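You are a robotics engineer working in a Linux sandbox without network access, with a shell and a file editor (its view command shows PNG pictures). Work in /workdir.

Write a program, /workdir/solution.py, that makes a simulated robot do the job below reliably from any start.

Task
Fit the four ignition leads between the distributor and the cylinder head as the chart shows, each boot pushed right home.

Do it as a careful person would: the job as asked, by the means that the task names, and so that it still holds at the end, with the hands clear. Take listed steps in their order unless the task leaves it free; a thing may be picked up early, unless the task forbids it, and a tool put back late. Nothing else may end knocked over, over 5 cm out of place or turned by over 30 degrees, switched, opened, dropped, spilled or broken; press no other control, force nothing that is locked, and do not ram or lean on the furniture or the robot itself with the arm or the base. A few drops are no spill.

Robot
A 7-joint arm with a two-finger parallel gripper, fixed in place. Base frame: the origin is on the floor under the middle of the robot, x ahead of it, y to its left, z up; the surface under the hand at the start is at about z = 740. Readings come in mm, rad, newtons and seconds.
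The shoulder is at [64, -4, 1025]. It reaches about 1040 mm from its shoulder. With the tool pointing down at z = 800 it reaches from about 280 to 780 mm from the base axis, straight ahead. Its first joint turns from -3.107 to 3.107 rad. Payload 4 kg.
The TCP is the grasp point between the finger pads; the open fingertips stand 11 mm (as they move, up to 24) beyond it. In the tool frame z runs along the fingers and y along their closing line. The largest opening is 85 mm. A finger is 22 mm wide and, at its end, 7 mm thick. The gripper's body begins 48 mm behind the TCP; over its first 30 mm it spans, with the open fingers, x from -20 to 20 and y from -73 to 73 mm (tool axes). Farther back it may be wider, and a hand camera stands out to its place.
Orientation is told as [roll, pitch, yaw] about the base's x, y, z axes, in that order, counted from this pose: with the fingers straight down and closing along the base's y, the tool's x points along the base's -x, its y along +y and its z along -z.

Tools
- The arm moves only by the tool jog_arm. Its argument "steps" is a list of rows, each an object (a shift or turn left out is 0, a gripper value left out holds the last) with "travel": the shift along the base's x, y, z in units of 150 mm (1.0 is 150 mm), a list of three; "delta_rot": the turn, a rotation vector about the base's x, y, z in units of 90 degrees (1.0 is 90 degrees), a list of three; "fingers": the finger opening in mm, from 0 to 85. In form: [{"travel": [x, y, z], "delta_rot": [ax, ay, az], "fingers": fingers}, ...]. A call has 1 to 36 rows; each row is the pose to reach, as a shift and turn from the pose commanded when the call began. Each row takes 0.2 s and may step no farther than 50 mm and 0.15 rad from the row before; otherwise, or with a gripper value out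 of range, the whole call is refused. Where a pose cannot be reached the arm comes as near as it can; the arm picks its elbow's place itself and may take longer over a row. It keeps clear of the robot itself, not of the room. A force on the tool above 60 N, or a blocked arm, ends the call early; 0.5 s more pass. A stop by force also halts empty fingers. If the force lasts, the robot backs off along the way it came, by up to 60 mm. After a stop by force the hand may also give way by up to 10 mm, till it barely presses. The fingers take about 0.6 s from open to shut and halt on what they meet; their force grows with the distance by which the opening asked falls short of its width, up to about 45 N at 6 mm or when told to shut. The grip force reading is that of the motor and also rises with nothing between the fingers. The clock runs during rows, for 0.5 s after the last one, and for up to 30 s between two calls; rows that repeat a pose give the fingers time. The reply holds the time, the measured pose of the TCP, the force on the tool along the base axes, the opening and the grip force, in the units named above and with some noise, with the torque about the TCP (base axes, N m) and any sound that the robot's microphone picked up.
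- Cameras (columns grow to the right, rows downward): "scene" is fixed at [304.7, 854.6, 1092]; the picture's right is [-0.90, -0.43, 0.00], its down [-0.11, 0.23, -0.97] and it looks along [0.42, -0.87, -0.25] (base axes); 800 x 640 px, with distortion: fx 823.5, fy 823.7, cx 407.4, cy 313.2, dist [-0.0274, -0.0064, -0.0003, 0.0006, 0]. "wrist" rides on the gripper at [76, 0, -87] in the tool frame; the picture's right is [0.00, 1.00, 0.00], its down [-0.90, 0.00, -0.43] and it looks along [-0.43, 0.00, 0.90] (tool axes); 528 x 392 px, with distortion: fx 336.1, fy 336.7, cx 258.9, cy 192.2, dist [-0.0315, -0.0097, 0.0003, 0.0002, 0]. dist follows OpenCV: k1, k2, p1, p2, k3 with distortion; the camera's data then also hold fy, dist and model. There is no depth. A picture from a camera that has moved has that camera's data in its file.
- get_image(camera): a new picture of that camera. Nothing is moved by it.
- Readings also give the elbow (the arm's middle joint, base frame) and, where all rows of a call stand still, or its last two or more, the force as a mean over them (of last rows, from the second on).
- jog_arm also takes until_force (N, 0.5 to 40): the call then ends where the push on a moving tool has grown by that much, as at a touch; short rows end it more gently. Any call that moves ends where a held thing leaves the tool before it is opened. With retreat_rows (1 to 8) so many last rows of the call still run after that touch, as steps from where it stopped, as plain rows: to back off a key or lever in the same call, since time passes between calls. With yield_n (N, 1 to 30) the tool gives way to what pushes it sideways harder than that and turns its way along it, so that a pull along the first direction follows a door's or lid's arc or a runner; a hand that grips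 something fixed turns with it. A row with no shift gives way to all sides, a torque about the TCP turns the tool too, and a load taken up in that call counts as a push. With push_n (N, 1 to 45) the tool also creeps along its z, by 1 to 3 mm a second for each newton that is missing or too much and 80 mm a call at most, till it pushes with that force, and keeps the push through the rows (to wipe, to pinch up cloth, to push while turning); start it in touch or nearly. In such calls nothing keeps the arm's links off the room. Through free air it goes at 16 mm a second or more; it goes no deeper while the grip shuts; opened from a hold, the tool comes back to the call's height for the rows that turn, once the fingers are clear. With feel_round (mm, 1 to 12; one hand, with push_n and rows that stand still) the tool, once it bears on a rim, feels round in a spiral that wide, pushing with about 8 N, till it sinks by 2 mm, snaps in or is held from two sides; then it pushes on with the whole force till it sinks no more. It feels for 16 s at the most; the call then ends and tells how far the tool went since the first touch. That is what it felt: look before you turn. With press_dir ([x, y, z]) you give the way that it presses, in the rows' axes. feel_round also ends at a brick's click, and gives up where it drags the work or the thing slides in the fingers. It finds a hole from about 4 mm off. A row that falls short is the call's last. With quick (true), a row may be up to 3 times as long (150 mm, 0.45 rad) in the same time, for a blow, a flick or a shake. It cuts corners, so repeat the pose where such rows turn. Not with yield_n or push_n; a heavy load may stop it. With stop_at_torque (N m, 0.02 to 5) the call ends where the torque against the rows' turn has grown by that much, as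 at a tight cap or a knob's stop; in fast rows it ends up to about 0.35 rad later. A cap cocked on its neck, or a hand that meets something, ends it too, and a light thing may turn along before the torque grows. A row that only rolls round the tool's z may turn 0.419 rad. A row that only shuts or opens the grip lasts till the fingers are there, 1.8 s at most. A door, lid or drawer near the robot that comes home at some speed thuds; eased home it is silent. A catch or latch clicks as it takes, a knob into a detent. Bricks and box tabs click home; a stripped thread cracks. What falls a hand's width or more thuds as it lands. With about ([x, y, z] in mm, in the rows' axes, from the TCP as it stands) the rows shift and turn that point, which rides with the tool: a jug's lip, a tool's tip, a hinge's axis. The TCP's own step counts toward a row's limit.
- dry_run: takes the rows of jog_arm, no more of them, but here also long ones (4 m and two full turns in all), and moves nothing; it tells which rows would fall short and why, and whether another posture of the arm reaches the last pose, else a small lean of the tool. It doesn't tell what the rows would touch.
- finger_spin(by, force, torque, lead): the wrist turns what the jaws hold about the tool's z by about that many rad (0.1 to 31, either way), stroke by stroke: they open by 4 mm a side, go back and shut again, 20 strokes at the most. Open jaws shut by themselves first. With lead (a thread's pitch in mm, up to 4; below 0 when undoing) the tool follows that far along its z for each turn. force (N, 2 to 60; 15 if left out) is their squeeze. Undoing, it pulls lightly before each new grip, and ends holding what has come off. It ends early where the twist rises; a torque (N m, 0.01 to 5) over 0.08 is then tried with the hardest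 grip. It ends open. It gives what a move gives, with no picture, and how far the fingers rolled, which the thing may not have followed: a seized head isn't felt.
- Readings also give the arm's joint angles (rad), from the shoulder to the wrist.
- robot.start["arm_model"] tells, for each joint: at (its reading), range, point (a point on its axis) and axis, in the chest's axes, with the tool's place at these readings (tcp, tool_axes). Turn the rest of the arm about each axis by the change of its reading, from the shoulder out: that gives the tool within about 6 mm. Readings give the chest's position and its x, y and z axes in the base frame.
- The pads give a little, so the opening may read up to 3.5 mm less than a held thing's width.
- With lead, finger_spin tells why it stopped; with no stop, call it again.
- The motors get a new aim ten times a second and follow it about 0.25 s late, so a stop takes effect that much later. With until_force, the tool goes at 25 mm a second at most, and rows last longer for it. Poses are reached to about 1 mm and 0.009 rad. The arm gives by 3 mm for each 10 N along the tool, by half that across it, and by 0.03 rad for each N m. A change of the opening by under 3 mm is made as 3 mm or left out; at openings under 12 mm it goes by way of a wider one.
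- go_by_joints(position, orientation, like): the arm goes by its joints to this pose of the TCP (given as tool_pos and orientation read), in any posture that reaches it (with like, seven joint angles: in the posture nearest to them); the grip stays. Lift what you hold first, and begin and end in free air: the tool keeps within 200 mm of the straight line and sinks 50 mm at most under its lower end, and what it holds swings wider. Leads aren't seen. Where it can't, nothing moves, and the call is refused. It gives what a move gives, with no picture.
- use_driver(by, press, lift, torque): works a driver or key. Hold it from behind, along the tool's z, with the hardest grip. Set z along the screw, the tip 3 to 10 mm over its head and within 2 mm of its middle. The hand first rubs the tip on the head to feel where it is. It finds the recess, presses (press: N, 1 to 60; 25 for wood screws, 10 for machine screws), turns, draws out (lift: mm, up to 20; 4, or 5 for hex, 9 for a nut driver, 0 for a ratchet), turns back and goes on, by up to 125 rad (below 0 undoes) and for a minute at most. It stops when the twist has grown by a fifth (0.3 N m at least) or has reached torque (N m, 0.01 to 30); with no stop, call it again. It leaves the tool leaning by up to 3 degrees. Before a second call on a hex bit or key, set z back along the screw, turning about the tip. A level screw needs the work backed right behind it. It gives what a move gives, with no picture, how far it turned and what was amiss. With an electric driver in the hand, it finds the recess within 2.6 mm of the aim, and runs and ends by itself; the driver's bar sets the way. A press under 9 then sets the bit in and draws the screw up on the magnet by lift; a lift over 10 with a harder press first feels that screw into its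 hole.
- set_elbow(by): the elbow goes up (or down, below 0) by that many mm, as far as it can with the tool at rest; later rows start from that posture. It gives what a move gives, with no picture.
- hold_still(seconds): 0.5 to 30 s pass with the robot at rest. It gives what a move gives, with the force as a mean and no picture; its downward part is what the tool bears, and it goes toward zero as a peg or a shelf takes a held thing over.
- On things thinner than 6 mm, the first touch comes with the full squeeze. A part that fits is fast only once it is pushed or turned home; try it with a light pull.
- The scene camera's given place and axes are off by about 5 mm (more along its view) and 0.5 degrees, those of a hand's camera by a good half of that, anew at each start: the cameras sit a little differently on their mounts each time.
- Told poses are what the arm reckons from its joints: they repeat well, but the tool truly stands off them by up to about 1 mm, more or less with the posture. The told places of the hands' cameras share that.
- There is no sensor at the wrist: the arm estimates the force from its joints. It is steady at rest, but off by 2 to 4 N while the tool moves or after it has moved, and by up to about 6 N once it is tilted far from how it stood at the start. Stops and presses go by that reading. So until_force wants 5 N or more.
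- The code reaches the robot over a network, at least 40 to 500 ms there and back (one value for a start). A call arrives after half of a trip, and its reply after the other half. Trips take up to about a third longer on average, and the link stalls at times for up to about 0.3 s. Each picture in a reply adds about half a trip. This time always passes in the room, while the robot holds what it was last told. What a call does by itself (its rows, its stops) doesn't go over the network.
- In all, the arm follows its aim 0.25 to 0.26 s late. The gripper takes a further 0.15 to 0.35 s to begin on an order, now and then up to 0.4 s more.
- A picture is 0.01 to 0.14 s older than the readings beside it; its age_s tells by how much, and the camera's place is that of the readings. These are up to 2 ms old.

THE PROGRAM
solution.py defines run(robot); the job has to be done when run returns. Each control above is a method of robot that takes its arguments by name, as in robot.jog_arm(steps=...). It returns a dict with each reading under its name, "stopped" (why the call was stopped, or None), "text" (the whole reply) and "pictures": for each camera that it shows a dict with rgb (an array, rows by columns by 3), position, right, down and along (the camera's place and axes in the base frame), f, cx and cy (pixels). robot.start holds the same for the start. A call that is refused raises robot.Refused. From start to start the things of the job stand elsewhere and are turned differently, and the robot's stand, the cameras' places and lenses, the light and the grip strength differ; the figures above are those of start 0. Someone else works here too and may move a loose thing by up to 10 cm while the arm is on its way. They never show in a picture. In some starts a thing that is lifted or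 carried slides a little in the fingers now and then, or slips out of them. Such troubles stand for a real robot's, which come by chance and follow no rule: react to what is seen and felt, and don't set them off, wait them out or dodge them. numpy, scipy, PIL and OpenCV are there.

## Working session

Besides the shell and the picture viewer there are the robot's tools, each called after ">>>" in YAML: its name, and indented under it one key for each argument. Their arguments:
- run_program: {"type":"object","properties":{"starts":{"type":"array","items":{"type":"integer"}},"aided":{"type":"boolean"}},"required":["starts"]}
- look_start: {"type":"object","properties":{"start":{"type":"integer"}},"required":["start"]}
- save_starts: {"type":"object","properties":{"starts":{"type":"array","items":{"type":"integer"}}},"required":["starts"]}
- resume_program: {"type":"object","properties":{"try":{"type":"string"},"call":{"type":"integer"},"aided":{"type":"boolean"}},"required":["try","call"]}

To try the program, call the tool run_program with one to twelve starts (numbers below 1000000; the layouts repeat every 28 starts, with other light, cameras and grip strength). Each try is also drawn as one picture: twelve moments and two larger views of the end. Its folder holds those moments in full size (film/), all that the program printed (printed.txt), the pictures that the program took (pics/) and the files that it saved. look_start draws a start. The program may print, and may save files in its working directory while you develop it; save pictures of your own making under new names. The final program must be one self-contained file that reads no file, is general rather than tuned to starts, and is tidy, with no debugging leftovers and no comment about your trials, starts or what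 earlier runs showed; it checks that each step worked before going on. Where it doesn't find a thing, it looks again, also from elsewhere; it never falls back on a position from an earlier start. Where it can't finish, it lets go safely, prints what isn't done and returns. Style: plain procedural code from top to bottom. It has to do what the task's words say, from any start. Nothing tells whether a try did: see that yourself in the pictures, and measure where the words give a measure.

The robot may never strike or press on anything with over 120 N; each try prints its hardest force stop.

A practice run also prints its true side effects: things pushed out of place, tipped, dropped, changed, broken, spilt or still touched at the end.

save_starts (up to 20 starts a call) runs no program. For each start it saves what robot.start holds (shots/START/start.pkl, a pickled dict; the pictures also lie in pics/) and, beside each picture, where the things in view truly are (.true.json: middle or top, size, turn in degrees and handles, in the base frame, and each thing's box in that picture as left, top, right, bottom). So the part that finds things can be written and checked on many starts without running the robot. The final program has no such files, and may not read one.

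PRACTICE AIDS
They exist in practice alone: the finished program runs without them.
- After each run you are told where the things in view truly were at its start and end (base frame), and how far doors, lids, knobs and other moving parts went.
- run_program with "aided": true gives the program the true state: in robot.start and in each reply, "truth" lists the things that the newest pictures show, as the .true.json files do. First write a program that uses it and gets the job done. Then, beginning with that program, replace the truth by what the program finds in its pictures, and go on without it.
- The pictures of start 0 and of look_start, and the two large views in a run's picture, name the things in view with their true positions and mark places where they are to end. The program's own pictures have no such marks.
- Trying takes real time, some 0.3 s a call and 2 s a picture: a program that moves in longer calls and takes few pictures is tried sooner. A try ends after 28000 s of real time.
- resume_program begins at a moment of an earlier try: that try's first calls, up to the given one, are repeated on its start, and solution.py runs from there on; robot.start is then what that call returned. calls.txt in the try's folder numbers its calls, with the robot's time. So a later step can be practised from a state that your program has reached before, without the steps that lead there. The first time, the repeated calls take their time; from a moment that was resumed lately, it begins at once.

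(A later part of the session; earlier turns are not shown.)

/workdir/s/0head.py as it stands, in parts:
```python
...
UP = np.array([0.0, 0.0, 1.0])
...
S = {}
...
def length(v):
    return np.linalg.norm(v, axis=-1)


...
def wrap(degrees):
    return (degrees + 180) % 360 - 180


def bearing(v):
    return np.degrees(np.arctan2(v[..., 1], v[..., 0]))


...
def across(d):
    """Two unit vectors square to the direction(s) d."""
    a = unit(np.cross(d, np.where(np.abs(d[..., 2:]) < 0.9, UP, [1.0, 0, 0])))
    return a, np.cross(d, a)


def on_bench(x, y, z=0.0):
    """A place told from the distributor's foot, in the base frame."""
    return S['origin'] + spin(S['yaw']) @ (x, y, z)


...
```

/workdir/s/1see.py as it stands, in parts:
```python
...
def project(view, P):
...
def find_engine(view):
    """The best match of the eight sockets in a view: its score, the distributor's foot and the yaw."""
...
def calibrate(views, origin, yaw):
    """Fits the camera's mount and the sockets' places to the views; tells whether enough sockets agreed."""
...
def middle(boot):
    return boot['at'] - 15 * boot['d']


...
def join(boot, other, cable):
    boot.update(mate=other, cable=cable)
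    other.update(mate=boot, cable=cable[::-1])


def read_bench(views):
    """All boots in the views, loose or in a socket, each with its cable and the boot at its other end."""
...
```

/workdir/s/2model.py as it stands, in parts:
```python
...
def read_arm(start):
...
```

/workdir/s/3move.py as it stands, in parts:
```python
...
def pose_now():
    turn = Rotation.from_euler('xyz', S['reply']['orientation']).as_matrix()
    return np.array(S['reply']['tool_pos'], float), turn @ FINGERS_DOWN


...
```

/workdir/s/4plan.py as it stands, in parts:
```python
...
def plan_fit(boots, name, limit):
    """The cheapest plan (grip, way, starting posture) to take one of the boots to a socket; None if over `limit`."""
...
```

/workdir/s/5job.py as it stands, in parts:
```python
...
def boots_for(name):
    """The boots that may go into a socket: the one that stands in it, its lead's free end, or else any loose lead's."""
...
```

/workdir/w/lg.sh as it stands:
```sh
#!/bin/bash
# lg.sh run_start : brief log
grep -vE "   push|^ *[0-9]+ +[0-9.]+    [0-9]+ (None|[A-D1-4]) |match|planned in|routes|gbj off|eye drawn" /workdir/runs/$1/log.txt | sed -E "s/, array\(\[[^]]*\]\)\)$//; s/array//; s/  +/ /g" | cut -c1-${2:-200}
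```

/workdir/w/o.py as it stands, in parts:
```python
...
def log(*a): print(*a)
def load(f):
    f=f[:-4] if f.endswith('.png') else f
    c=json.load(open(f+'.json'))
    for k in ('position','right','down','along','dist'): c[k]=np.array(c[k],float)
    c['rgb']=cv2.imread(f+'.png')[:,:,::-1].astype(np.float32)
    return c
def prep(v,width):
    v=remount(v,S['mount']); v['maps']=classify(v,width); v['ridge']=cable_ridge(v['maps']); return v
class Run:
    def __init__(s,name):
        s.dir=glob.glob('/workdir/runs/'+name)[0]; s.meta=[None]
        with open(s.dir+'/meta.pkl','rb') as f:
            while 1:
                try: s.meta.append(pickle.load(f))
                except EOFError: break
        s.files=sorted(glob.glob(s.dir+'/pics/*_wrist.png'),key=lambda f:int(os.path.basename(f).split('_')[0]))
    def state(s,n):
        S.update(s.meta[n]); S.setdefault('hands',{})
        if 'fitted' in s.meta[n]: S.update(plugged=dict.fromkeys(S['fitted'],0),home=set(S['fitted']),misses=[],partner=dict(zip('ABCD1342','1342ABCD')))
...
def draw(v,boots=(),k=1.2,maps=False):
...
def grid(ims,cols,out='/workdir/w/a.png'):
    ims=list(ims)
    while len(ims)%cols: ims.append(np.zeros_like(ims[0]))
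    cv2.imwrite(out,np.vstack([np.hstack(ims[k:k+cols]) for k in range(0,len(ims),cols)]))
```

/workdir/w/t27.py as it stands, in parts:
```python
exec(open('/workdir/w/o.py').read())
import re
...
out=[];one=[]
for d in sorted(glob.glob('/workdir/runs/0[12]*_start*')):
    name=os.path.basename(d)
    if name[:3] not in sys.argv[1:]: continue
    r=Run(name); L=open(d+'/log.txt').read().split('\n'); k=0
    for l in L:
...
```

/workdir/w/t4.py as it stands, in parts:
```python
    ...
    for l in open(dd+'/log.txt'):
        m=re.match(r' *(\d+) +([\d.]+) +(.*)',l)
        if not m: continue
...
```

View /workdir/w/a.png

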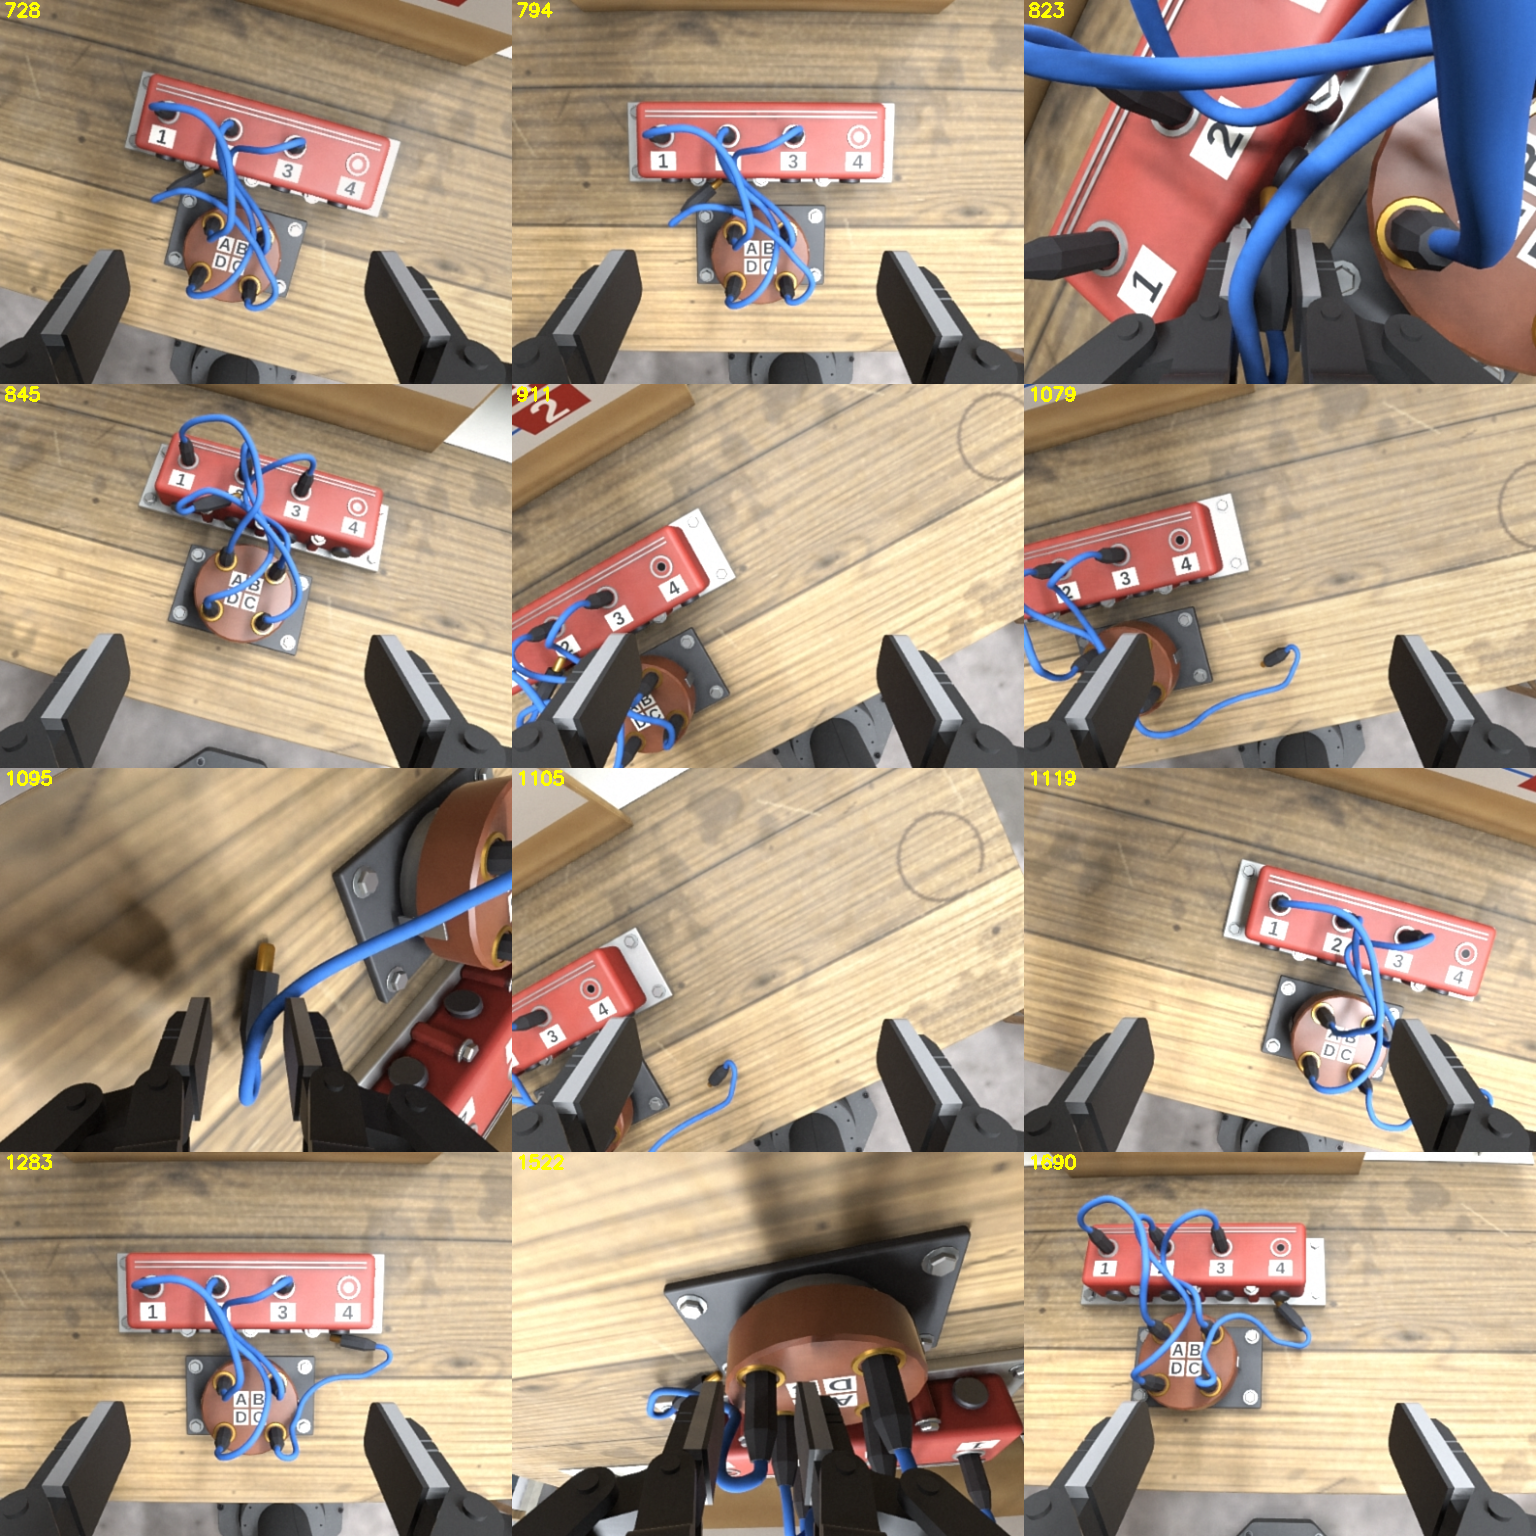

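```bash
cd /workdir && cat > w/droop.py <<'E'
exec(open('/workdir/w/o.py').read())
import re
rows=[]
for d in sorted(glob.glob('/workdir/runs/0[12]*')):
    if not os.path.exists(d+'/meta.pkl') or int(os.path.basename(d)[:3])<15: continue
    try: r=Run(os.path.basename(d))
    except Exception as e: continue
    L=open(d+'/log.txt').read().splitlines()
    name=None;plan=None;hands=[]
    for i,l in enumerate(L):
        s=l[11:].strip() if len(l)>11 else ''
        m=re.match(r' *(\d+) +([\d.]+) +(.*)',l)
        if not m: continue
        s=m[3]
        if s.startswith('====='): name=s.split()[1]; hands=[]; plan=None; seated=False
        elif s.startswith('plan ') and 'kind' in s: plan=s
        elif s.startswith('hand '): hands.append(int(s.split()[1]))
        elif s.startswith('seated'): seated=True
        elif s.startswith('survey') and name and plan and len(hands)>1 and seated and 'swing [' in plan:
            ns=eval(s[s.index('['):s.index(']')+1])
            if ns[-1]+1>=len(r.meta): continue
            r.state(hands[0]); p0,R0=pose_now(); pre=S['boots']
            b=min(pre,key=lambda b:length(middle(b)-p0))
            r.state(hands[-1]); p1,R1=pose_now()
            post=[x for x in r.meta[ns[-1]+1]['boots'] if x['socket']==name]
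            if post and not b['socket']:
                rows.append(dict(run=os.path.basename(d),name=name,plan=plan,b=b,R0=R0,R1=R1,post=post[0],origin=S['origin'].copy(),n=hands))
            plan=None
pickle.dump(rows,open('/workdir/w/droop.pkl','wb'))
print(len(rows))
E
python3 w/droop.py; ls runs | sed 's/_start.*//' | uniq -c | tr '\n' ' '; ls -d runs/*_start{20,48,76,104,132,160,188} 2>/dev/null
```

```text
271
      1 003       1 004       1 005       3 006       1 007       3 008       4 009       4 010       1 011       1 012       3 013       1 014       1 015      12 016      12 017       1 018       1 019      12 020      12 021       8 022       1 023      12 024      12 025      12 026 runs/016_start20
runs/022_start160
runs/023_start160
runs/024_start188
```

```bash
cd /workdir && cat > w/droop2.py <<'E'
exec(open('/workdir/w/o.py').read())
import re
rows=pickle.load(open('/workdir/w/droop.pkl','rb'))
sel=sys.argv[1]
for r in rows:
    if r['name'] not in sel or r['run'][:3]<'020': continue
    b=r['b']; T=r['R1']@r['R0'].T
    side=across(b['d'])[0]; up=np.cross(side,b['d']); up=up*np.sign(up[2])
    c=b['cable']-b['at']; sg=1 if c[:20].mean(0)@side>0 else -1
    pred=bearing(T@(0.8*sg*side-0.6*UP))
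    pc=r['post']['cable']-r['post']['at']
    m=r['post']['mate']
    k=re.search(r'kind \((\d+), (\w).*about (-?\d+).*lean (\d+)',r['plan'])
    f=lambda a:' '.join('%3.0f'%x for x in a)
    print(r['run'].replace('_start',' ').ljust(8),r['name'],k[1]+k[2],'ab%4s ln%3s'%(k[3],k[4]),'s',f((c@side)[[4,8,12,20,30]]) if len(c)>30 else '-','u',f((c@up)[[4,8,12,20]]) if len(c)>20 else '-','pred%4.0f'%pred,'act',f(bearing(pc[[min(i,len(pc)-1) for i in(12,25,48)]])), 'end',f(m['at']-r['origin']) if m else None,'%4.0f'%bearing(m['d']) if m else '')
E
python3 w/droop2.py C4
```

```text
020 42   C 35F ab-150 ln210 s   1 -10 -23 -47 -49 u  -1  -5  -5  -4 pred -24 act -41 -47 -41 end 130 -181  13  -64
020 44   C 35F ab 179 ln165 s   1  -9 -22 -47 -50 u   1  -2  -3  -4 pred -68 act -82 -85 -72 end  32 -238  13  -88
020 45   C 35F ab 136 ln150 s   2  -7 -20 -46 -50 u   1  -2  -4  -6 pred -83 act -86 -88 -69 end  44 -229  13  -77
020 49   C 35F ab 142 ln165 s  -1 -11 -24 -48 -50 u  -7  -7  -7  -9 pred -68 act -81 -84 -71 end  35 -238  14  -86
020 52   C 35F ab-140 ln225 s   2  -7 -21 -45 -49 u   2  -1  -3  -5 pred  -8 act -31 -39 -41 end 121 -184  13  -84
020 54   C 35F ab-130 ln210 s  -0 -10 -23 -47 -48 u  -1  -1  -2  -2 pred -23 act -38 -44 -37 end 141 -168  13  -61
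020 57   C 75T ab-111 ln225 s   1  -9 -22 -37 -31 u   6  10   5  -4 pred  -7 act -56 -44 -42 end 127 -189  12  -80
020 60   C 65F ab-157 ln210 s   2  -6 -19 -41 -46 u   7  13  11   2 pred -23 act -69 -53 -40 end 124 -173  13  -67
020 63   C 35F ab 168 ln165 s   1  -7 -21 -46 -49 u   1  -2  -4  -6 pred -68 act -81 -84 -71 end  34 -236  14  -89
020 64   C 35F ab-170 ln195 s   1  -7 -21 -46 -50 u   0  -2  -4  -5 pred -38 act -53 -59 -51 end  99 -207  13  -78
020 75   C 35F ab 173 ln165 s  -3 -18 -33 -50 -46 u   1   4   1  -3 pred -68 act -110 -100 -91 end -39 -256  12 -103
020 78   C 35F ab 174 ln165 s  -0 -12 -26 -47 -46 u   2   2   1  -3 pred -68 act -103 -94 -81 end   2 -246  13  -91
021 112  C 35F ab 128 ln150 s   2  -8 -21 -45 -49 u  -0  -3  -4  -4 pred -83 act -89 -92 -74 end  28 -235  13  -82
021 114  C 35F ab-171 ln210 s   1  -9 -22 -46 -50 u  -1  -4  -5  -5 pred -23 act -42 -49 -45 end 117 -192  13  -75
021 115  C 35F ab 156 ln150 s -11 -28 -36 -40 -30 u   4   6   2  -4 pred -83 act -104 -67 -44 end 106 -163  16  -53
021 117  C 35F ab-166 ln195 s  -1 -16 -33 -51 -46 u  -1  -2  -4  -6 pred -38 act -69 -65 -62 end  77 -237  13  -77
021 118  C 35F ab-148 ln195 s   0  -9 -22 -44 -41 u  -1  -4  -5  -5 pred -38 act -53 -58 -50 end 103 -204  14  -74
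021 121  C 75T ab  19 ln210 s   0  -9 -22 -49 -55 u  -0  -1  -1  -2 pred -24 act -47 -55 -55 end  88 -215  13  -83
021 122  C 35F ab-166 ln210 s  -0 -10 -23 -46 -47 u  -3  -3  -3  -3 pred -23 act -43 -49 -46 end 114 -195  13  -77
021 123  C 35F ab-161 ln195 s   2  -8 -21 -46 -50 u  -0  -3  -6  -7 pred -38 act -54 -59 -51 end 104 -207  13  -72
021 124  C 35F ab 144 ln150 s   2  -7 -20 -45 -48 u   0  -2  -3  -4 pred -83 act -92 -95 -79 end   6 -243  15  -89
021 127  C 65F ab-154 ln225 s   1  -7 -21 -45 -49 u   1  -2  -6  -6 pred  -8 act -33 -41 -42 end 123 -186  12  -75
021 135  C 35F ab-165 ln210 s   1  -8 -21 -46 -50 u  -2  -4  -4  -5 pred -23 act -40 -46 -41 end 129 -184  13  -69
021 139  C 90T ab  39 ln210 s   0  -9 -22 -49 -55 u  -1  -2  -4  -4 pred -23 act -48 -55 -54 end  95 -215  12  -74
022 141  C 35F ab-154 ln210 s  -3 -15 -28 -47 -48 u   5   8   6  -2 pred -23 act -70 -54 -44 end 120 -192  14  -76
022 144  C 75T ab-157 ln210 s   1  -6 -19 -42 -47 u   9  14  12   1 pred -23 act -66 -51 -40 end 123 -173  13  -71
022 147  C 35F ab 169 ln165 s   1  -9 -23 -47 -49 u   1  -2  -5  -6 pred -68 act -81 -85 -73 end  29 -238  13  -89
022 153  C 75T ab-149 ln225 s  -1 -12 -26 -50 -54 u   6   8   6  -3 pred  -8 act -71 -60 -44 end  70 -157  14 -116
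022 158  C 35F ab-154 ln210 s  -8 -25 -41 -46 -35 u  -3  -3  -5  -6 pred -23 act -60 -55 -57 end  88 -233  13  -87
022 160  C 35F ab-139 ln195 s -16 -31 -32 -21   3 u   2   0  -5  -9 pred -38 act -37  33  55 end  66  99  12   49
022 165  C 35F ab-130 ln225 s   1  -8 -22 -47 -50 u  -0  -3  -5  -7 pred  -8 act -29 -38 -39 end 128 -180  14  -80
022 166  C 45F ab-130 ln210 s   1  -8 -20 -45 -50 u  -2  -2  -2  -4 pred -23 act -40 -49 -46 end 114 -198  12  -77
024 169  C 75T ab-130 ln210 s  -3 -16 -28 -46 -42 u   8  11   6  -3 pred -23 act -64 -50 -41 end 129 -183  13  -73
024 172  C 75T ab-157 ln210 s   2  -6 -18 -42 -46 u   9  13  11   2 pred -23 act -74 -54 -40 end 120 -171  13  -69
024 175  C 35F ab 168 ln165 s   0 -10 -24 -48 -50 u  -2  -3  -4  -6 pred -69 act -79 -83 -70 end  38 -237  13  -86
024 176  C 35F ab-169 ln195 s   0  -9 -22 -46 -49 u  -0  -2  -4  -3 pred -38 act -54 -58 -51 end 102 -205  13  -75
024 181  C 75T ab-149 ln225 s   1  -9 -22 -47 -55 u   6   9   7  -1 pred  -9 act -51 -40 -40 end  77 -159  18 -152
024 182  C 35F ab-150 ln210 s   1  -8 -21 -46 -51 u  -0  -3  -4  -5 pred -22 act -41 -48 -45 end 121 -194  13  -69
024 184  C 35F ab 179 ln165 s  -0  -9 -22 -48 -52 u  -1  -1  -2  -5 pred -68 act -75 -80 -65 end  55 -231  14  -80
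024 185  C 35F ab 136 ln150 s   1  -8 -21 -45 -49 u  -2  -4  -5  -5 pred -83 act -94 -96 -80 end   3 -242  13  -89
024 186  C 35F ab-156 ln210 s  -8 -24 -40 -46 -35 u  -2  -3  -4  -5 pred -23 act -67 -59 -56 end  95 -228  13  -78
024 187  C 35F ab 174 ln165 s  -2 -17 -32 -49 -45 u   4   5   3  -1 pred -68 act -110 -96 -88 end -26 -256  14  -99
024 188  C 35F ab-140 ln195 s -16 -31 -32 -21   4 u   4   0  -5 -10 pred -38 act -28  33  55 end  77 105  12   37
024 189  C 35F ab 142 ln165 s   2  -7 -21 -46 -49 u   2  -0  -4  -6 pred -68 act -79 -83 -72 end  34 -240  12  -88
```

```bash
cd /workdir && cat > w/droop3.py <<'E'
exec(open('/workdir/w/o.py').read())
import re
rows=pickle.load(open('/workdir/w/droop.pkl','rb'))
f=lambda a:' '.join('%3.0f'%x for x in a)
def prof(b):
    side=across(b['d'])[0]; up=np.cross(side,b['d']); up=up*np.sign(up[2])
    c=b['cable']-b['at']; sg=1 if c[:20].mean(0)@side>0 else -1
    idx=np.minimum([4,8,12,20,30,40,48],len(c)-1)
    return sg,(sg*c@side)[idx],(c@up)[idx],side
out=[]
for r in rows:
    b=r['b']; T=r['R1']@r['R0'].T
    sg,s,u,side=prof(b)
    pred=bearing(T@(0.8*sg*side-0.6*UP)); base=bearing(T@-UP)
    pc=r['post']['cable']-r['post']['at']; m=r['post']['mate']
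    k=re.search(r'kind \((\d+), (\w).*about (-?\d+).*lean (\d+)',r['plan'])
    sign=np.sign(wrap(pred-base))
    dev=np.abs(s-(-1,8,21,46,50,18,-1)).max()
    out.append((dev,r['run'].replace('_start',' ').ljust(8)+' '+r['name']+' '+k[1]+k[2]+' s '+f(s)+' u '+f(u[:3])+' pred%4.0f'%pred+' act-base '+f(sign*wrap(bearing(pc[[min(i,len(pc)-1) for i in(12,25,48)]])-base))+' end '+(f(m['at']-r['origin']) if m else 'None')))
out.sort(key=lambda o:-o[0])
for o in out[:32]: print('%3.0f'%o[0],o[1])
print(np.percentile([o[0] for o in out],[25,50,75,90]))
r=[r for r in rows if r['run']=='024_start188' and r['name']=='C'][0]
print(r['n'],r['plan'])
for b in (r['b'],r['b']['mate']): print(b['at']-r['origin'],b['d'],prof(b)[:3])
E
python3 w/droop3.py; w/lg.sh 024_start188 170 | awk '/===== C/{p=1} p' | head -60
```

```text
 96 017 52   C 35F s  -1  12  31  66  90  81  95 u  -0  -2  -4 pred   7 act-base  90 100 100 end 114 -164  15
 54 024 188  C 35F s  16  31  32  21  -4 -36 -54 u   4   0  -5 pred -38 act-base  43 -18 -39 end  77 105  12
 53 022 160  C 35F s  16  31  32  21  -3 -35 -54 u   2   0  -5 pred -38 act-base  52 -18 -39 end  66  99  12
 37 017 52   B 65F s   2  16  32  65  71  41  36 u  -1  -3  -4 pred  -8 act-base  83  95  92 end 145 -172  14
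 23 016 20   D 75T s  -2   4  10  23  32  31  -1 u  -1   1   3 pred  98 act-base  56  58  42 end -15 209  16
 22 022 153  D 35F s   0  10  24  52  61  30  21 u  -0   0   1 pred -98 act-base  65  69  45 end -17 -139  21
 22 022 153  C 75T s   1  12  26  50  54  29  21 u   6   8   6 pred  -8 act-base 116 105  89 end  70 -157  14
 22 020 57   C 75T s  -1   9  22  37  31  -3 -23 u   6  10   5 pred  -7 act-base 102  90  87 end 127 -189  12
 21 024 181  C 75T s  -1   9  22  47  55  30  20 u   6   9   7 pred  -9 act-base  95  84  84 end  77 -159  18
 21 022 141  A 35F s   2  13  26  51  56  28  20 u  -4  -6  -5 pred  67 act-base  60  60  37 end  51 236  13
 20 021 135  B 75T s   1  11  23  51  60  32  19 u  -3  -5  -5 pred -23 act-base  74  82  78 end 166 -202  12
 20 022 158  C 35F s   8  25  41  46  35  20  14 u  -3  -3  -5 pred -23 act-base  90  85  87 end  88 -233  13
 20 021 122  A 65F s   0  10  23  51  57  38  18 u  -3  -4  -4 pred  98 act-base  67  69  52 end   4 247  13
 20 021 115  C 35F s  11  28  36  40  30   5  -4 u   4   6   2 pred -83 act-base  74  37  14 end 106 -163  16
 19 024 186  C 35F s   8  24  40  46  35  21  15 u  -2  -3  -4 pred -23 act-base  97  89  86 end  95 -228  13
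 18 017 51   B 75T s  -0   9  22  50  60  31  17 u  -1  -1  -2 pred -23 act-base  80  86  86 end 143 -218  13
 18 022 147  B 35F s   1   9  19  42  46  23  17 u  -2  -8 -16 pred -39 act-base  40  47  50 end 205 -162  14
 18 021 114  D 55F s  -0   8  18  42  57  36   2 u  -0  -1  -2 pred-113 act-base  59  64  41 end -66 -179  14
 17 021 117  C 35F s   1  16  33  51  46  25  16 u  -1  -2  -4 pred -38 act-base  84  80  77 end  77 -237  13
 16 016 18   D 75T s  -0   8  15  30  43  24 -11 u   1   2   6 pred 113 act-base  66  64  43 end -71 215  14
 16 024 181  B 75T s  -0   9  19  42  57  34   1 u   1   1   5 pred -23 act-base  90  96  89 end 131 -224  14
 15 021 118  C 35F s  -0   9  22  44  41   5 -16 u  -1  -4  -5 pred -38 act-base  68  74  65 end 103 -204  14
 15 016 13   B 75T s  -1   8  18  41  57  33   1 u   0   2   4 pred -23 act-base  88  94  86 end 142 -217  13
 13 016 13   D 75T s  -1   9  22  47  48  24  12 u  -1  -3  -3 pred 113 act-base  72  74  54 end -96 206  13
 13 021 112  D 45F s   7  19  29  49  40  16  12 u   0  -2  -3 pred -52 act-base  44  27  -5 end -76 -136  13
 12 020 75   C 35F s   3  18  33  50  46  15   0 u   1   4   1 pred -68 act-base  95  85  76 end -39 -256  12
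 11 024 187  C 35F s   2  17  32  49  45  15  -2 u   4   5   3 pred -68 act-base  96  81  74 end -26 -256  14
 11 021 127  A 75T s  -1   7  16  35  49  25  -4 u   2   4   6 pred  98 act-base  78  75  55 end -13 230  12
 11 016 3    D 55F s  -2   6  16  35  43  29   2 u  -0   1   2 pred 113 act-base  65  70  51 end -90 213  13
 11 022 141  C 35F s   3  15  28  47  48  21  10 u   5   8   6 pred -23 act-base 100  84  74 end 120 -192  14
 10 022 153  B 75T s  -1   8  18  41  55  28  -3 u  -1   0   3 pred -23 act-base  89  96  89 end 131 -223  12
 10 017 38   C 65F s   6  18  30  46  40   8  -2 u  -0  -2  -3 pred -23 act-base  77  76  69 end 135 -181  13
[ 2.72  4.78  6.74 11.19]
[98, 99] plan C 178 33 ('kind (35, False, 5.8) w 28 grip 0.45 static 2.67 carry 0.00 strain 1.09 about -140 swing [550.  -1. 740.] lean 195', array([808.64, 298.84, 747.54]), array([ 0.88,  1.15,  0.38,  1.04,  0.76,  0.76, -1.72]))
[213.43 188.44   7.54] [ 0.91 -0.42 -0.04] (-1, array([ 15.6 ,  30.98,  32.18,  20.53,  -3.58, -35.6 , -54.23]), array([  4.25,   0.36,  -5.37,  -9.84, -10.91,  -9.9 ,  -9.57]))
[-64.24 241.18   6.5 ] [-1.    0.04 -0.04] (1, array([ -0.8 ,   3.98,  10.5 ,  21.3 ,  24.67,  12.57, -25.12]), array([ -0.32,  -3.18,  -5.85,  -8.69, -10.01,  -4.23,  -4.48]))
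472 782.3 ===== C 0
472 782.3 plan C 88 5 None
472 782.3 shift plan 272 (((90, False, 5.8), 0.9166666666666666, np.float64(0.3), np.float64(1.1062259889887576), np.float64(0.07800111504711563), 240, -1), ([526.57, 222
479 801.9 at [ 0.42 0.28 -0.68] [-1.2 -0.1 1.4]
480 803.1 shut 14.8 50.9 [0.52 1.58 0.02] [-0.1 1. 2.2]
482 831.0 short [-0.02 -0.99 -2.35] [-0. -0. 0.] [ 0.34 1.05 -0.61 1.25 0.65 1.01 2.1 ]
511 876.0 heights {}
511 876.0 survey [88, 89, 90, 91, 92, 93, 94] 2.5s [0.35, 0.31, 0.68, 0.3, 0.27, 0.23, 0.26, 0.78]
511 876.0 ===== C 1
511 876.0 plan C 223 29 ('kind (35, False, 5.8) w 28 grip 0.45 static 2.67 carry 0.00 strain 0.97 about -141 swing [550. -1. 740.] lean 195', ([808.73, 299.27, 746.5 ])
519 901.2 measure [95, 96] q 0.72 [-0.08 -0.43 1.04] [-0. -0.01 0.02] 0.90 [808.64 298.84 747.54] [ 0.91 -0.42 -0.04] ERR [-0.13 0.33 0.08] tilt 88/89 yaw 65/64.0
519 901.2 plan C 178 33 ('kind (35, False, 5.8) w 28 grip 0.45 static 2.67 carry 0.00 strain 1.09 about -140 swing [550. -1. 740.] lean 195', ([808.64, 298.84, 747.54])
524 910.7 pre 97 [-0.09 0. -0.02] [-0. -0. -0.] ERR [-0.2 0.36 0.11] tilt 87/89 yaw 65/64.0
526 913.2 at [-0.2 0.06 -0.01] [-0.7 1.8 -0.6]
527 914.4 shut 16.0 50.5 [-0.2 0.06 0.19] [-0.6 1.7 -0.4]
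529 915.5 hand 98 [-0.01 0.19 -0.01] [ 0. 0. -0.] 16.0 ERR [-0.18 0.41 0.11] tilt 87/89 yaw 65/64.0
535 965.2 hand 99 [ 0.19 -0.35 0.12] [ 0. 0. -0.] 15.6 ERR [0.49 0.88 0.45] tilt 1/6 yaw 82/-111.0
553 988.5 jog: None snap [-2.5 0.5 29.7]
561 998.3 press C home [3.7 0.3 0.3]
568 1012.4 seated C home -0.25
585 1035.8 heights {}
585 1035.8 survey [101, 102, 103, 104, 105] 1.6s [0.34, 0.33, 0.29, 0.31, 0.31, 0.26, 0.27, 0.82]
585 1035.8 ===== 4 0
585 1035.8 plan 4 0 0 None
607 1067.2 heights {}
607 1067.2 survey [106, 107, 108, 109, 110, 111, 112] 1.6s [0.38, 0.32, 0.25, 0.3, 0.26, 0.23, 0.25, 0.78]
607 1067.2 ===== 4 1
607 1067.2 plan 4 0 0 None
629 1098.0 heights {}
629 1098.0 survey [113, 114, 115, 116, 117, 118, 119] 2.4s [0.35, 0.27, 0.28, 0.3, 0.27, 0.23, 0.25, 0.82]
629 1098.0 ===== 4 2
629 1098.0 plan 4 0 0 None
651 1130.3 heights {}
651 1130.3 survey [120, 121, 122, 123, 124, 125, 126] 2.5s [0.37, 0.32, 0.26, 0.3, 0.26, 0.24, 0.25, 0.78]
651 1130.3 ===== C 3
651 1130.3 plan C 3594 41 ('kind (55, False, 5.8) w 28 grip 0.70 static 3.00 carry 0.00 strain 0.72 about -140 swing [574. 30. 740.] lean 150', ([567.22, 82.4 , 796.5 ])
661 1155.8 measure [127, 128] q 0.67 [ 0.49 -0.16 -0.78] [-0.03 -0.01 0. ] 0.89 [567.71 82.24 795.72] [-0.03 -0.01 -1. ] ERR [ 0.06 0.33 -0.28] tilt 2/2 yaw 106/-105.0
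661 1155.8 plan C 4268 41 ('kind (55, False, 5.8) w 28 grip 0.70 static 2.98 carry 0.00 strain 0.67 about -126 swing [571. 28. 740.] lean 150', ([567.71, 82.24, 795.72])
668 1167.3 pre 129 [0.13 0.04 0.71] [-0. 0.01 0. ] ERR [0.25 0.27 0.42] tilt 2/2 yaw 88/-105.0
670 1169.8 at [-0.22 0.32 0.09] [-0.6 0.6 -1.4]
671 1171.0 shut 14.8 50.9 [-0.42 0.52 0.29] [-1.5 0.3 -0.4]
673 1172.1 hand 130 [-0.47 -0. -0.27] [-0. -0. 0.] 14.8 ERR [0.78 0.21 0.34] tilt 2/1 yaw 89/-105.0
676 1175.2 jog: None pop [-2.2 1.2 -2.6]
681 1201.2 hand 131 [-0.14 -0.18 -0.08] [ 0. -0. -0.] 14.8 ERR [-0.04 0.86 0.18] tilt 0/1 yaw 12/129.0
696 1217.9 jog: None snap [-0.7 -1.2 28.5]
703 1226.9 press C home [2.4 0.2 1. ]
705 1229.9 short [-2.38 0.05 -0.28] [-0. 0.01 -0. ] [ 0.2 1.02 -0.8 2.2 -1.28 -1.57 -2.84]
710 1237.4 seated C home 0.25
728 1264.2 heights {}
728 1264.2 survey [133, 134, 135, 136, 137] 2.1s [0.37, 0.32, 0.29, 0.31, 0.32, 0.27, 0.27, 0.81]
728 1264.2 ===== 4 0
728 1264.2 plan 4 1086 12 ('kind (35, False, 11.0) w 28 grip 0.00 static 0.41 carry 0.06 strain 0.33 about 8 swing 70.0 lean 270', ([ 549.72, -127.19, 750.25])
734 1276.9 measure [138, 139] q 0.80 [-0.08 -0.32 -0.04] [ 0. -0.01 0.01] 0.99 [ 549.64 -127.52 750.21] [-0.11 -0.82 -0.57] ERR [ 0.07 0.1 -0.42] tilt 56/56 yaw 172/91.0
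734 1276.9 plan 4 1063 12 ('kind (35, False, 11.0) w 28 grip 0.00 static 0.41 carry 0.06 strain 0.33 about 8 swing 70.0 lean 270', ([ 549.64, -127.52, 750.21])
739 1284.9 pre 140 [-0.09 -0.06 -0.06] [-0. 0. -0.] ERR [-0.01 0.01 -0.44] tilt 55/56 yaw 172/91.0
741 1288.2 at [-0.52 -0.48 0.58] [-0.6 -0.6 -0.7]
742 1289.4 shut 16.0 50.9 [-0.62 -0.38 0.68] [-1.3 -1.5 -0.7]
744 1290.5 hand 141 [0.02 0.15 0.01] [ 0. 0. -0.] 16.0 ERR [ 0.71 0.06 -0.45] tilt 55/56 yaw 173/91.0
748 1305.0 hand 142 [ 0.04 -0.36 0.03] [ 0. -0. -0.] 16.0 ERR [0.4 0.72 0. ] tilt 1/1 yaw 39/95.0
762 1318.8 jog: None snap [-0.2 3. 22.1]
```

>>> save_starts:
  starts: [216]

```text
shots/216: start.pkl, pics/000_scene.true.json, pics/000_wrist.true.json
```

```bash
cd /workdir && python3 w/sm.py 024 | sed -E 's/[0-9]+N//g; s/@[0-9]+//g; s/  +/ /g' | cut -c1-260;  python3 w/sm.py 021 | sed -E 's/[0-9]+N//g; s/@[0-9]+//g; s/  +/ /g' | cut -c1-260
```

```text
024_start169 1054.0 s 4 fitted | A k35/6=1 | 1 k35/11=0 | D k75f/6=1 | 2 k45/6=3 | B k75f/6=3 | 3 k25/11=1 | C k75f/6=8 | 4 k25/11=1 short5
024_start172 1110.5 s 4 fitted | A k45/6=1 | 1 k35/11=1 | D k45/6=1 | 2 k35/6=5 | B k75f/6=2 | 3 k35/11=2 | C k75f/6=7 | 4 k35/11=1 
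024_start175 1067.2 s 4 fitted | A k45/6=1 | 1 k35/11=1 | D k35/6=1 | 2 k45/6=4 | B k75f/6=3 | 3 k35/11=2 | C k35/6=3 | 4 k35/11=1 
024_start176 1156.1 s 4 fitted | A k35/6=1 | 1 k35/11=1 | D k75f/6=1 | 2 k45/6=4 | B k75f/6=3 h-1.2 | 3 k35/11=2 | C k35/6=4 | 4 k35/11=1 
024_start181 1024.8 s 4 fitted | A k35/6=1 | 1 k35/11=0 | D k45/6=1 RIM | 2 k45/6=3 | B k75f/6=2 h1.2 | 3 k25/11=1 | C k75f/6=5 short6 | 4 k35/6=2 
024_start182 1130.8 s 4 fitted refused | A k45/6=1 | 1 k35/11=0 | D k65/6=2 | 2 k35/11=1 | B k55/6=3 | 3 k35/11=1 | C k35/6=4 | 4 k25/11=0 
024_start184 1270.1 s 4 fitted | A k35/6=1 | 1 k35/11=1 | D k75f/6=1 | 2 k45/6=3 short5 | B k55/6=4 | 3 k35/11=2 | C k35/6=3 | 4 k35/11=1 
024_start185 1241.5 s 4 fitted | A k55/11=1 | 1 k25/11=0 | D k55/6=1 | 2 k35/11=1 | B k55/6=2 | 3 k35/11=1 | C k35/6=4 | 4 k35/11=1 
024_start186 1340.3 s 4 fitted | A k75f/6=2 | 1 k35/11=0 | D k35/6=1 RIM | 2 k45/6=4 | B k55/6=2 | 3 k35/11=1 | C NOPLAN SHIFT | C k35/6=4 | 4 k25/11=1 
024_start187 1130.8 s 4 fitted | A k35/6=1 | 1 k25/11=1 | D k65/6=1 | 2 k45/6=3 | B k55/6=4 | 3 k35/11=1 | C NOPLAN SHIFT | C k35/6=4 | 4 k25/11=0 
024_start188 1370.0 s 4 fitted | A k35/6=1 short4 | 1 k35/11=1 | D k75f/6=1 slid1.6 | 2 k45/6=3 | B k75f/6=4 | 3 k35/11=2 | C NOPLAN SHIFT | C k35/6=4 | 4 NOPLAN | 4 NOPLAN | 4 NOPLAN | C k55/6=4 <pop> | 4 k35/11=1 
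024_start189 1017.1 s 4 fitted | A k35/6=1 | 1 k35/11=1 short4 | D k45/6=1 | 2 k45/6=3 | B k75f/6=3 | 3 k35/11=2 | C k35/6=4 | 4 k35/11=1 
021_start112 1178.8 s 4 fitted | A k45/6=1 | 1 k35/11=1 | D k45/6=3 RIM | 2 k45/6=4 | B k75f/6=3 | 3 k35/11=2 | C k35/6=3 RIM | 4 k35/11=1 
021_start114 1038.3 s 4 fitted | A k75f/6=1 | 1 k35/11=0 | D k55/6=3 | 2 k25/11=1 | B k75f/6=3 h-1.5 | 3 k25/11=1 | C k35/6=4 | 4 k25/11=1 
021_start115 1256.9 s 4 fitted | A k35/6=1 RIM | 1 k35/11=1 | D k35/6=1 RIM | 2 k45/6=3 | B k55/6=3 RIM | 3 k25/11=1 | C NOPLAN SHIFT | C k35/6=4 | 4 k35/11=1 
021_start117 1247.0 s 4 fitted | A k35/6=1 short4 | 1 k35/11=1 | D k45/6=1 | 2 k45/6=8 | B k75f/6=3 | 3 k35/11=2 | C NOPLAN SHIFT | C k35/6=4 | 4 k25/11=1 
021_start118 1075.4 s 4 fitted | A k35/6=1 | 1 k35/11=1 | D k75f/6=1 h-1.2 | 2 k45/6=3 | B k75f/6=4 | 3 k35/11=2 | C NOPLAN SHIFT | C k35/6=4 | 4 k25/11=1 
021_start121 977.0 s 4 fitted | A k75f/6=1 | 1 k45/11=1 | D k65/6=2 | 2 k35/11=1 | B k45/6=5 | 3 k35/11=2 short5 | C k75f/6=3 | 4 k35/11=1 
021_start122 981.6 s 4 fitted | A k65/6=1 | 1 k35/11=0 | D k75f/6=2 | 2 k25/11=1 | B k75f/6=3 | 3 k25/11=1 | C k35/6=4 | 4 k25/11=1 
021_start123 1011.6 s 4 fitted | A k75f/6=1 | 1 k35/11=1 h-1.5 | D k65/6=2 | 2 k35/11=1 | B k75f/6=3 | 3 k35/11=2 | C k35/6=4 short4 | 4 k35/11=1 
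021_start124 1129.7 s 4 fitted | A k45/6=1 | 1 k35/11=1 short4 | D k45/6=1 RIM | 2 k35/6=5 h-1.2 | B k75f/6=2 | 3 k35/11=2 | C k35/6=4 | 4 k25/11=1 h-1.2
021_start127 1033.2 s 4 fitted | A k75f/6=2 | 1 k35/11=1 | D k75f/6=1 | 2 k35/11=1 | B k75f/6=5 | 3 NOPLAN | 3 k35/11=2 | C k65/6=6 | 4 k35/11=1 
021_start135 1009.1 s 4 fitted | A k55/6=1 | 1 k35/11=0 | D k65/6=1 | 2 k25/11=1 | B k75f/6=3 | 3 k25/11=1 | C k35/6=4 RIM | 4 k25/11=1 
021_start139 986.1 s 4 fitted | A k55/6=1 | 1 k25/11=0 | D k75f/6=2 | 2 k25/11=2 | B k45/6=5 | 3 k35/11=3 | C k90f/6=3 | 4 k25/11=1 
```

```bash
cd /workdir && cat > w/raw.py <<'E'
# helpers for runs without meta
exec(open('/workdir/w/o.py').read())
class Raw:
    def __init__(s,name):
        s.dir=glob.glob('/workdir/runs/'+name)[0]; st=int(s.dir.split('start')[1])
        s.calls=[int(l.split()[0]) for l in open(s.dir+'/calls.txt') if 'get_image' in l]
        s.fs=sorted(glob.glob(s.dir+'/pics/*.png'),key=lambda f:int(os.path.basename(f).split('_')[0]))[2:]
        start=pickle.load(open('/workdir/shots/%d/start.pkl'%st,'rb'))
        S.update(reply=start,arm=read_arm(start),mount=np.zeros(6),hands={},snaps=0,stops=0,boots=[],plugged={},home=set(),misses=[],partner=dict(zip('ABCD1342','1342ABCD')))
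        cf=s.dir+'/calib.pkl'
        if not os.path.exists(cf):
            vs=[prep(load(f),85) for f in s.fs[:6]]
            _,S['origin'],S['yaw']=find_engine(vs[0]); calibrate(vs,S['origin'],S['yaw'])
            pickle.dump({k:S[k] for k in('mount','origin','yaw','sockets')},open(cf,'wb'))
        S.update(pickle.load(open(cf,'rb')))
    def views(s,a,n=1,width=85):
        i=int(np.searchsorted(s.calls,a)); out=[]
        for k in range(i,i+n):
            v=prep(load(s.fs[k]),width); v['n']=s.calls[k]; out.append(v)
        return out
    def survey(s,a,n,plugged):
        vs=s.views(a,n); S['plugged']=dict.fromkeys(plugged,0); S['home']=set(plugged); S['boots']=read_bench(vs)
        print('survey',[v['n'] for v in vs])
        for i,b in enumerate(S['boots']):
            if not b['socket'] or not b['mate'] or not b['mate']['socket']: print('  ',i,b['socket'],b['at']-S['origin'],b['d'],'%.2f'%b.get('score',1),len(b['cable']),[j for j,o in enumerate(S['boots']) if o is b['mate']])
        return vs
E
cat > w/r1.py <<'E'
exec(open('/workdir/w/raw.py').read())
r=Raw('026_start216')
for c,f in zip(r.calls,r.fs):
    if c<550: continue
    p=np.array(json.load(open(f[:-4]+'.json'))['position'])-S['origin']
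    print('%d%s'%(c,'S' if p[2]>370 else 'm' if p[2]>125 else 'p'),end=' ')
E
python3 w/r1.py
```

```text
calib [ 0.6  -2.72  5.73  3.99  2.86 -2.82  3.06 -2.46  0.03 -0.01  0.01  0.04 -0.15] 45 45
556S 559S 562S 565S 568S 572S 575S 578S 581S 584S 587S 590S 593m 599m 604m 609p 615m 623S 626S 629S 632S 635S 638S 641S 646m 649m 653S 656S 659S 662S 665S 668S 671S 674m 679m 686p 691p 717p 725S 728S 731S 734S 737S 742m 745m 749S 752S 757S 762S 765S 768S 771S 776m 781m 785S 788S 791S 794S 797S 800S 803S 808m 811m 818m 823m 829m 836S 839S 842S 845S 848S 851S 854S 857m 862m 870p 875p 901p 908S 911S 914S 917S 920S 923S 926S 929S 932S 935S 938S 941S 945S 948S 951S 954S 957S 960S 963S 967S 970S 973S 976S 979S 982S 985S 989S 992S 995S 998S 1001S 1004S 1007S 1013m 1018m 1026p 1031p 1038p 1062p 1070S 1073S 1076S 1079S 1082S 1085m 1090m 1095m 1098m 1105S 1108S 1111S 1114S 1119S 1124S 1127S 1132S 1135S 1139S 1143S 1146S 1151S 1156S 1161S 1164S 1169m 1174m 1179p 1182p 1190S 1193S 1196S 1199S 1202S 1205S 1208S 1215m 1225m 1232p 1237p 1246p 1269p 1278S 1283S 1288S 1291S 1294S 1297S 1302S 1307S 1310S 1313S 1316S 1321S 1326S 1329S 1333S 1336S 1339S 1342S 1345S 1348S 1351S 1354S 1357S 1360S 1363S 1366S 1370S 1373S 1378S 1383S 1388S 1393S 1396S 1400S 1403S 1406S 1409S 1412S 1415S 1418S 1422S 1425S 1430S 1435S 1438S 1441S 1444S 1447m 1452m 1459p 1464p 1472m 1486m 1499m 1522m 1529S 1532S 1535S 1538S 1541S 1544S 1550S 1558S 1561S 1566S 1570S 1573S 1576S 1579S 1583S 1586S 1589S 1592S 1595S 1598S 1601S 1605S 1608S 1613S 1618S 1621S 1624S 1627S 1632m 1635m 1640p 1645p 1652m 1677m 1684S 1687S 1690S 1693S 1696S 1700S 1703S 1708S 1713S 1716S 1719S 1722S 1726S 1729S 1732S 1737S 1742S 1745S 1748S 
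```

```bash
cd /workdir && cat > w/r2.py <<'E'
exec(open('/workdir/w/raw.py').read())
r=Raw('026_start216')
P='ABCD123'
ims=[]
for a,n in ((556,5),(572,7),(725,5),(785,7),(908,5),(1070,5),(1278,5),(1297,7),(1529,5),(1684,5),(1729,6)):
    vs=r.survey(a,n,P)
    plan=plan_fit(boots_for('4'),'4',20)
    ims.append(draw(vs[len(vs)//2+(1 if n==5 else 0)],[b for b in S['boots'] if b['socket'] in (None,'C')],k=1))
grid(ims,3)
E
python3 w/r2.py | cut -c1-200
```

```text
survey [556, 559, 562, 565, 568]
   1 B [ 27.99 -28.01  56.43] [-0. -0. -1.] 1.00 54 []
   2 C [-28.01 -27.99  56.43] [-0. -0. -1.] 1.00 50 [7]
   6 3 [129.01 -34.    62.27] [-0. -0. -1.] 1.00 27 []
   7 None [ 63.16 110.23  12.78] [ 0.4   0.61 -0.69] 0.36 50 [2]
plan 4 60 56 None
survey [572, 575, 578, 581, 584, 587, 590]
   2 C [-28.01 -27.99  56.43] [-0. -0. -1.] 1.00 50 [7]
   7 None [ 58.82 105.93  12.74] [ 0.3   0.52 -0.8 ] 0.47 50 [2]
plan 4 220 144 ('kind (25, False, 4.5) w 21 grip 2.40 static 9.94 carry 1.32 strain 0.24 about -30 swing -82.0 lean 90', array([653.88, 216.48, 752.74]), array([ 1.08,  0.84,  1.01,  1.9 ,  1.62, -0.5
survey [725, 728, 731, 734, 737]
   1 B [ 27.99 -28.01  56.43] [-0. -0. -1.] 1.00 54 []
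   2 C [-28.01 -27.99  56.43] [-0. -0. -1.] 1.00 46 [7]
   6 3 [129.01 -34.    62.27] [-0. -0. -1.] 1.00 28 []
   7 None [66.39 76.34 44.92] [ 0.44 -0.24 -0.86] 0.09 46 [2]
plan 4 1153 103 ('kind (25, False, 11.0) w 28 grip 1.64 static 3.14 carry 2.01 strain 0.18 about -61 swing -73.0 lean 270', array([661.45, 186.89, 784.92]), array([ 0.61,  0.93,  0.7 ,  1.04, -0.51,  
survey [785, 788, 791, 794, 797, 800, 803]
   2 C [-28.01 -27.99  56.43] [-0. -0. -1.] 1.00 47 [7]
   7 None [-0.97 83.6  71.66] [-0.98 -0.08 -0.2 ] 0.09 47 [2]
plan 4 234 234 None
survey [908, 911, 914, 917, 920]
   2 C [-28.01 -27.99  56.43] [-0. -0. -1.] 1.00 48 [7]
   3 D [-27.99  28.01  56.43] [-0. -0. -1.] 1.00 46 []
   6 3 [129.01 -34.    62.27] [-0. -0. -1.] 1.00 32 []
   7 None [82.85 51.8  67.47] [ 0.47 -0.51 -0.71] 0.12 48 [2]
plan 4 1966 41 ('kind (25, False, 11.0) w 28 grip 0.29 static 1.99 carry 3.61 strain 0.10 about -43 swing -61.0 lean 270', array([677.91, 162.34, 807.47]), array([ 0.85,  0.97,  1.04,  1.16, -0.55,  1
survey [1070, 1073, 1076, 1079, 1082]
   1 B [ 27.99 -28.01  56.43] [-0. -0. -1.] 1.00 54 []
   2 C [-28.01 -27.99  56.43] [-0. -0. -1.] 1.00 51 [7]
   6 3 [129.01 -34.    62.27] [-0. -0. -1.] 1.00 28 []
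   7 None [ -36.77 -156.43   10.94] [-0.42  0.68 -0.6 ] 0.60 51 [2]
plan 4 1638 4 ('kind (35, False, 11.0) w 28 grip 0.00 static 2.47 carry 0.06 strain 0.34 about 109 swing 69.0 lean 270', array([558.29, -45.88, 750.94]), array([ 0.04,  0.92,  0.94,  1.65, -1.15,  1.5
survey [1278, 1283, 1288, 1291, 1294]
   1 B [ 27.99 -28.01  56.43] [-0. -0. -1.] 1.00 8 []
   2 C [-28.01 -27.99  56.43] [-0. -0. -1.] 1.00 54 [8]
   6 3 [129.01 -34.    62.27] [-0. -0. -1.] 1.00 28 []
   7 None [  69.89 -111.69    8.28] [ 0.15  0.88 -0.46] 0.80 4 []
   8 None [ -52.67 -102.14  390.93] [-0.   -0.27  0.96] 0.00 54 [2]
plan 4 1677 16 ('kind (45, False, 11.0) w 28 grip 0.00 static 0.84 carry 0.06 strain 0.11 about 5 swing 83.0 lean 255', array([ 542.39,    8.41, 1130.93]), array([ 1.24,  1.22,  0.95,  1.65,  1.06,  1
survey [1297, 1302, 1307, 1310, 1313, 1316, 1321]
   2 C [-28.01 -27.99  56.43] [-0. -0. -1.] 1.00 3 []
   7 None [  69.84 -111.16    9.16] [ 0.15  0.9  -0.4 ] 0.80 5 []
plan 4 0 0 None
survey [1529, 1532, 1535, 1538, 1541]
   1 B [ 27.99 -28.01  56.43] [-0. -0. -1.] 1.00 9 []
   2 C [-28.01 -27.99  56.43] [-0. -0. -1.] 1.00 54 []
   6 3 [129.01 -34.    62.27] [-0. -0. -1.] 1.00 28 []
   7 None [ 58.06 -96.86   7.06] [-0.36  0.9  -0.26] 0.88 5 []
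plan 4 0 0 None
survey [1684, 1687, 1690, 1693, 1696]
   1 B [ 27.99 -28.01  56.43] [-0. -0. -1.] 1.00 54 []
   2 C [-28.01 -27.99  56.43] [-0. -0. -1.] 1.00 54 []
   6 3 [129.01 -34.    62.27] [-0. -0. -1.] 1.00 28 []
   7 None [  72.27 -104.98   18.74] [ 0.76  0.6  -0.26] 0.53 4 []
plan 4 0 0 None
survey [1729, 1732, 1737, 1742, 1745, 1748]
   2 C [-28.01 -27.99  56.43] [-0. -0. -1.] 1.00 52 [8]
   7 None [  72.17 -104.76   19.22] [ 0.76  0.61 -0.25] 0.59 45 []
   8 None [-49.17 -97.49 379.87] [ 0.11 -0.14  0.98] 0.00 52 [2]
plan 4 1568 41 ('kind (45, False, 11.0) w 28 grip 0.00 static 0.83 carry 0.06 strain 1.47 about -18 swing 82.0 lean 270', array([ 545.89,   13.06, 1119.87]), array([1.45, 1.4 , 1.07, 2.35, 1.61, 1.13,
```

```bash
cd /workdir && cat > w/r3.py <<'E'
exec(open('/workdir/w/raw.py').read())
r=Raw('026_start216')
P='ABCD123'
ims=[]
for a,n in ((1278,5),(1529,5),(1684,5)):
    vs=r.survey(a,n,P)
    for v in vs:
        im=draw(v,[b for b in S['boots'] if b['socket'] in (None,'C')],k=2.5)
        u=project(v,on_bench(30,-110,40))*2.5
        ims.append(cv2.getRectSubPix(np.ascontiguousarray(im),(330,330),tuple(u)))
grid(ims,5)
E
python3 w/r3.py | cut -c1-200 >/dev/null
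```

```text
(no output)
```

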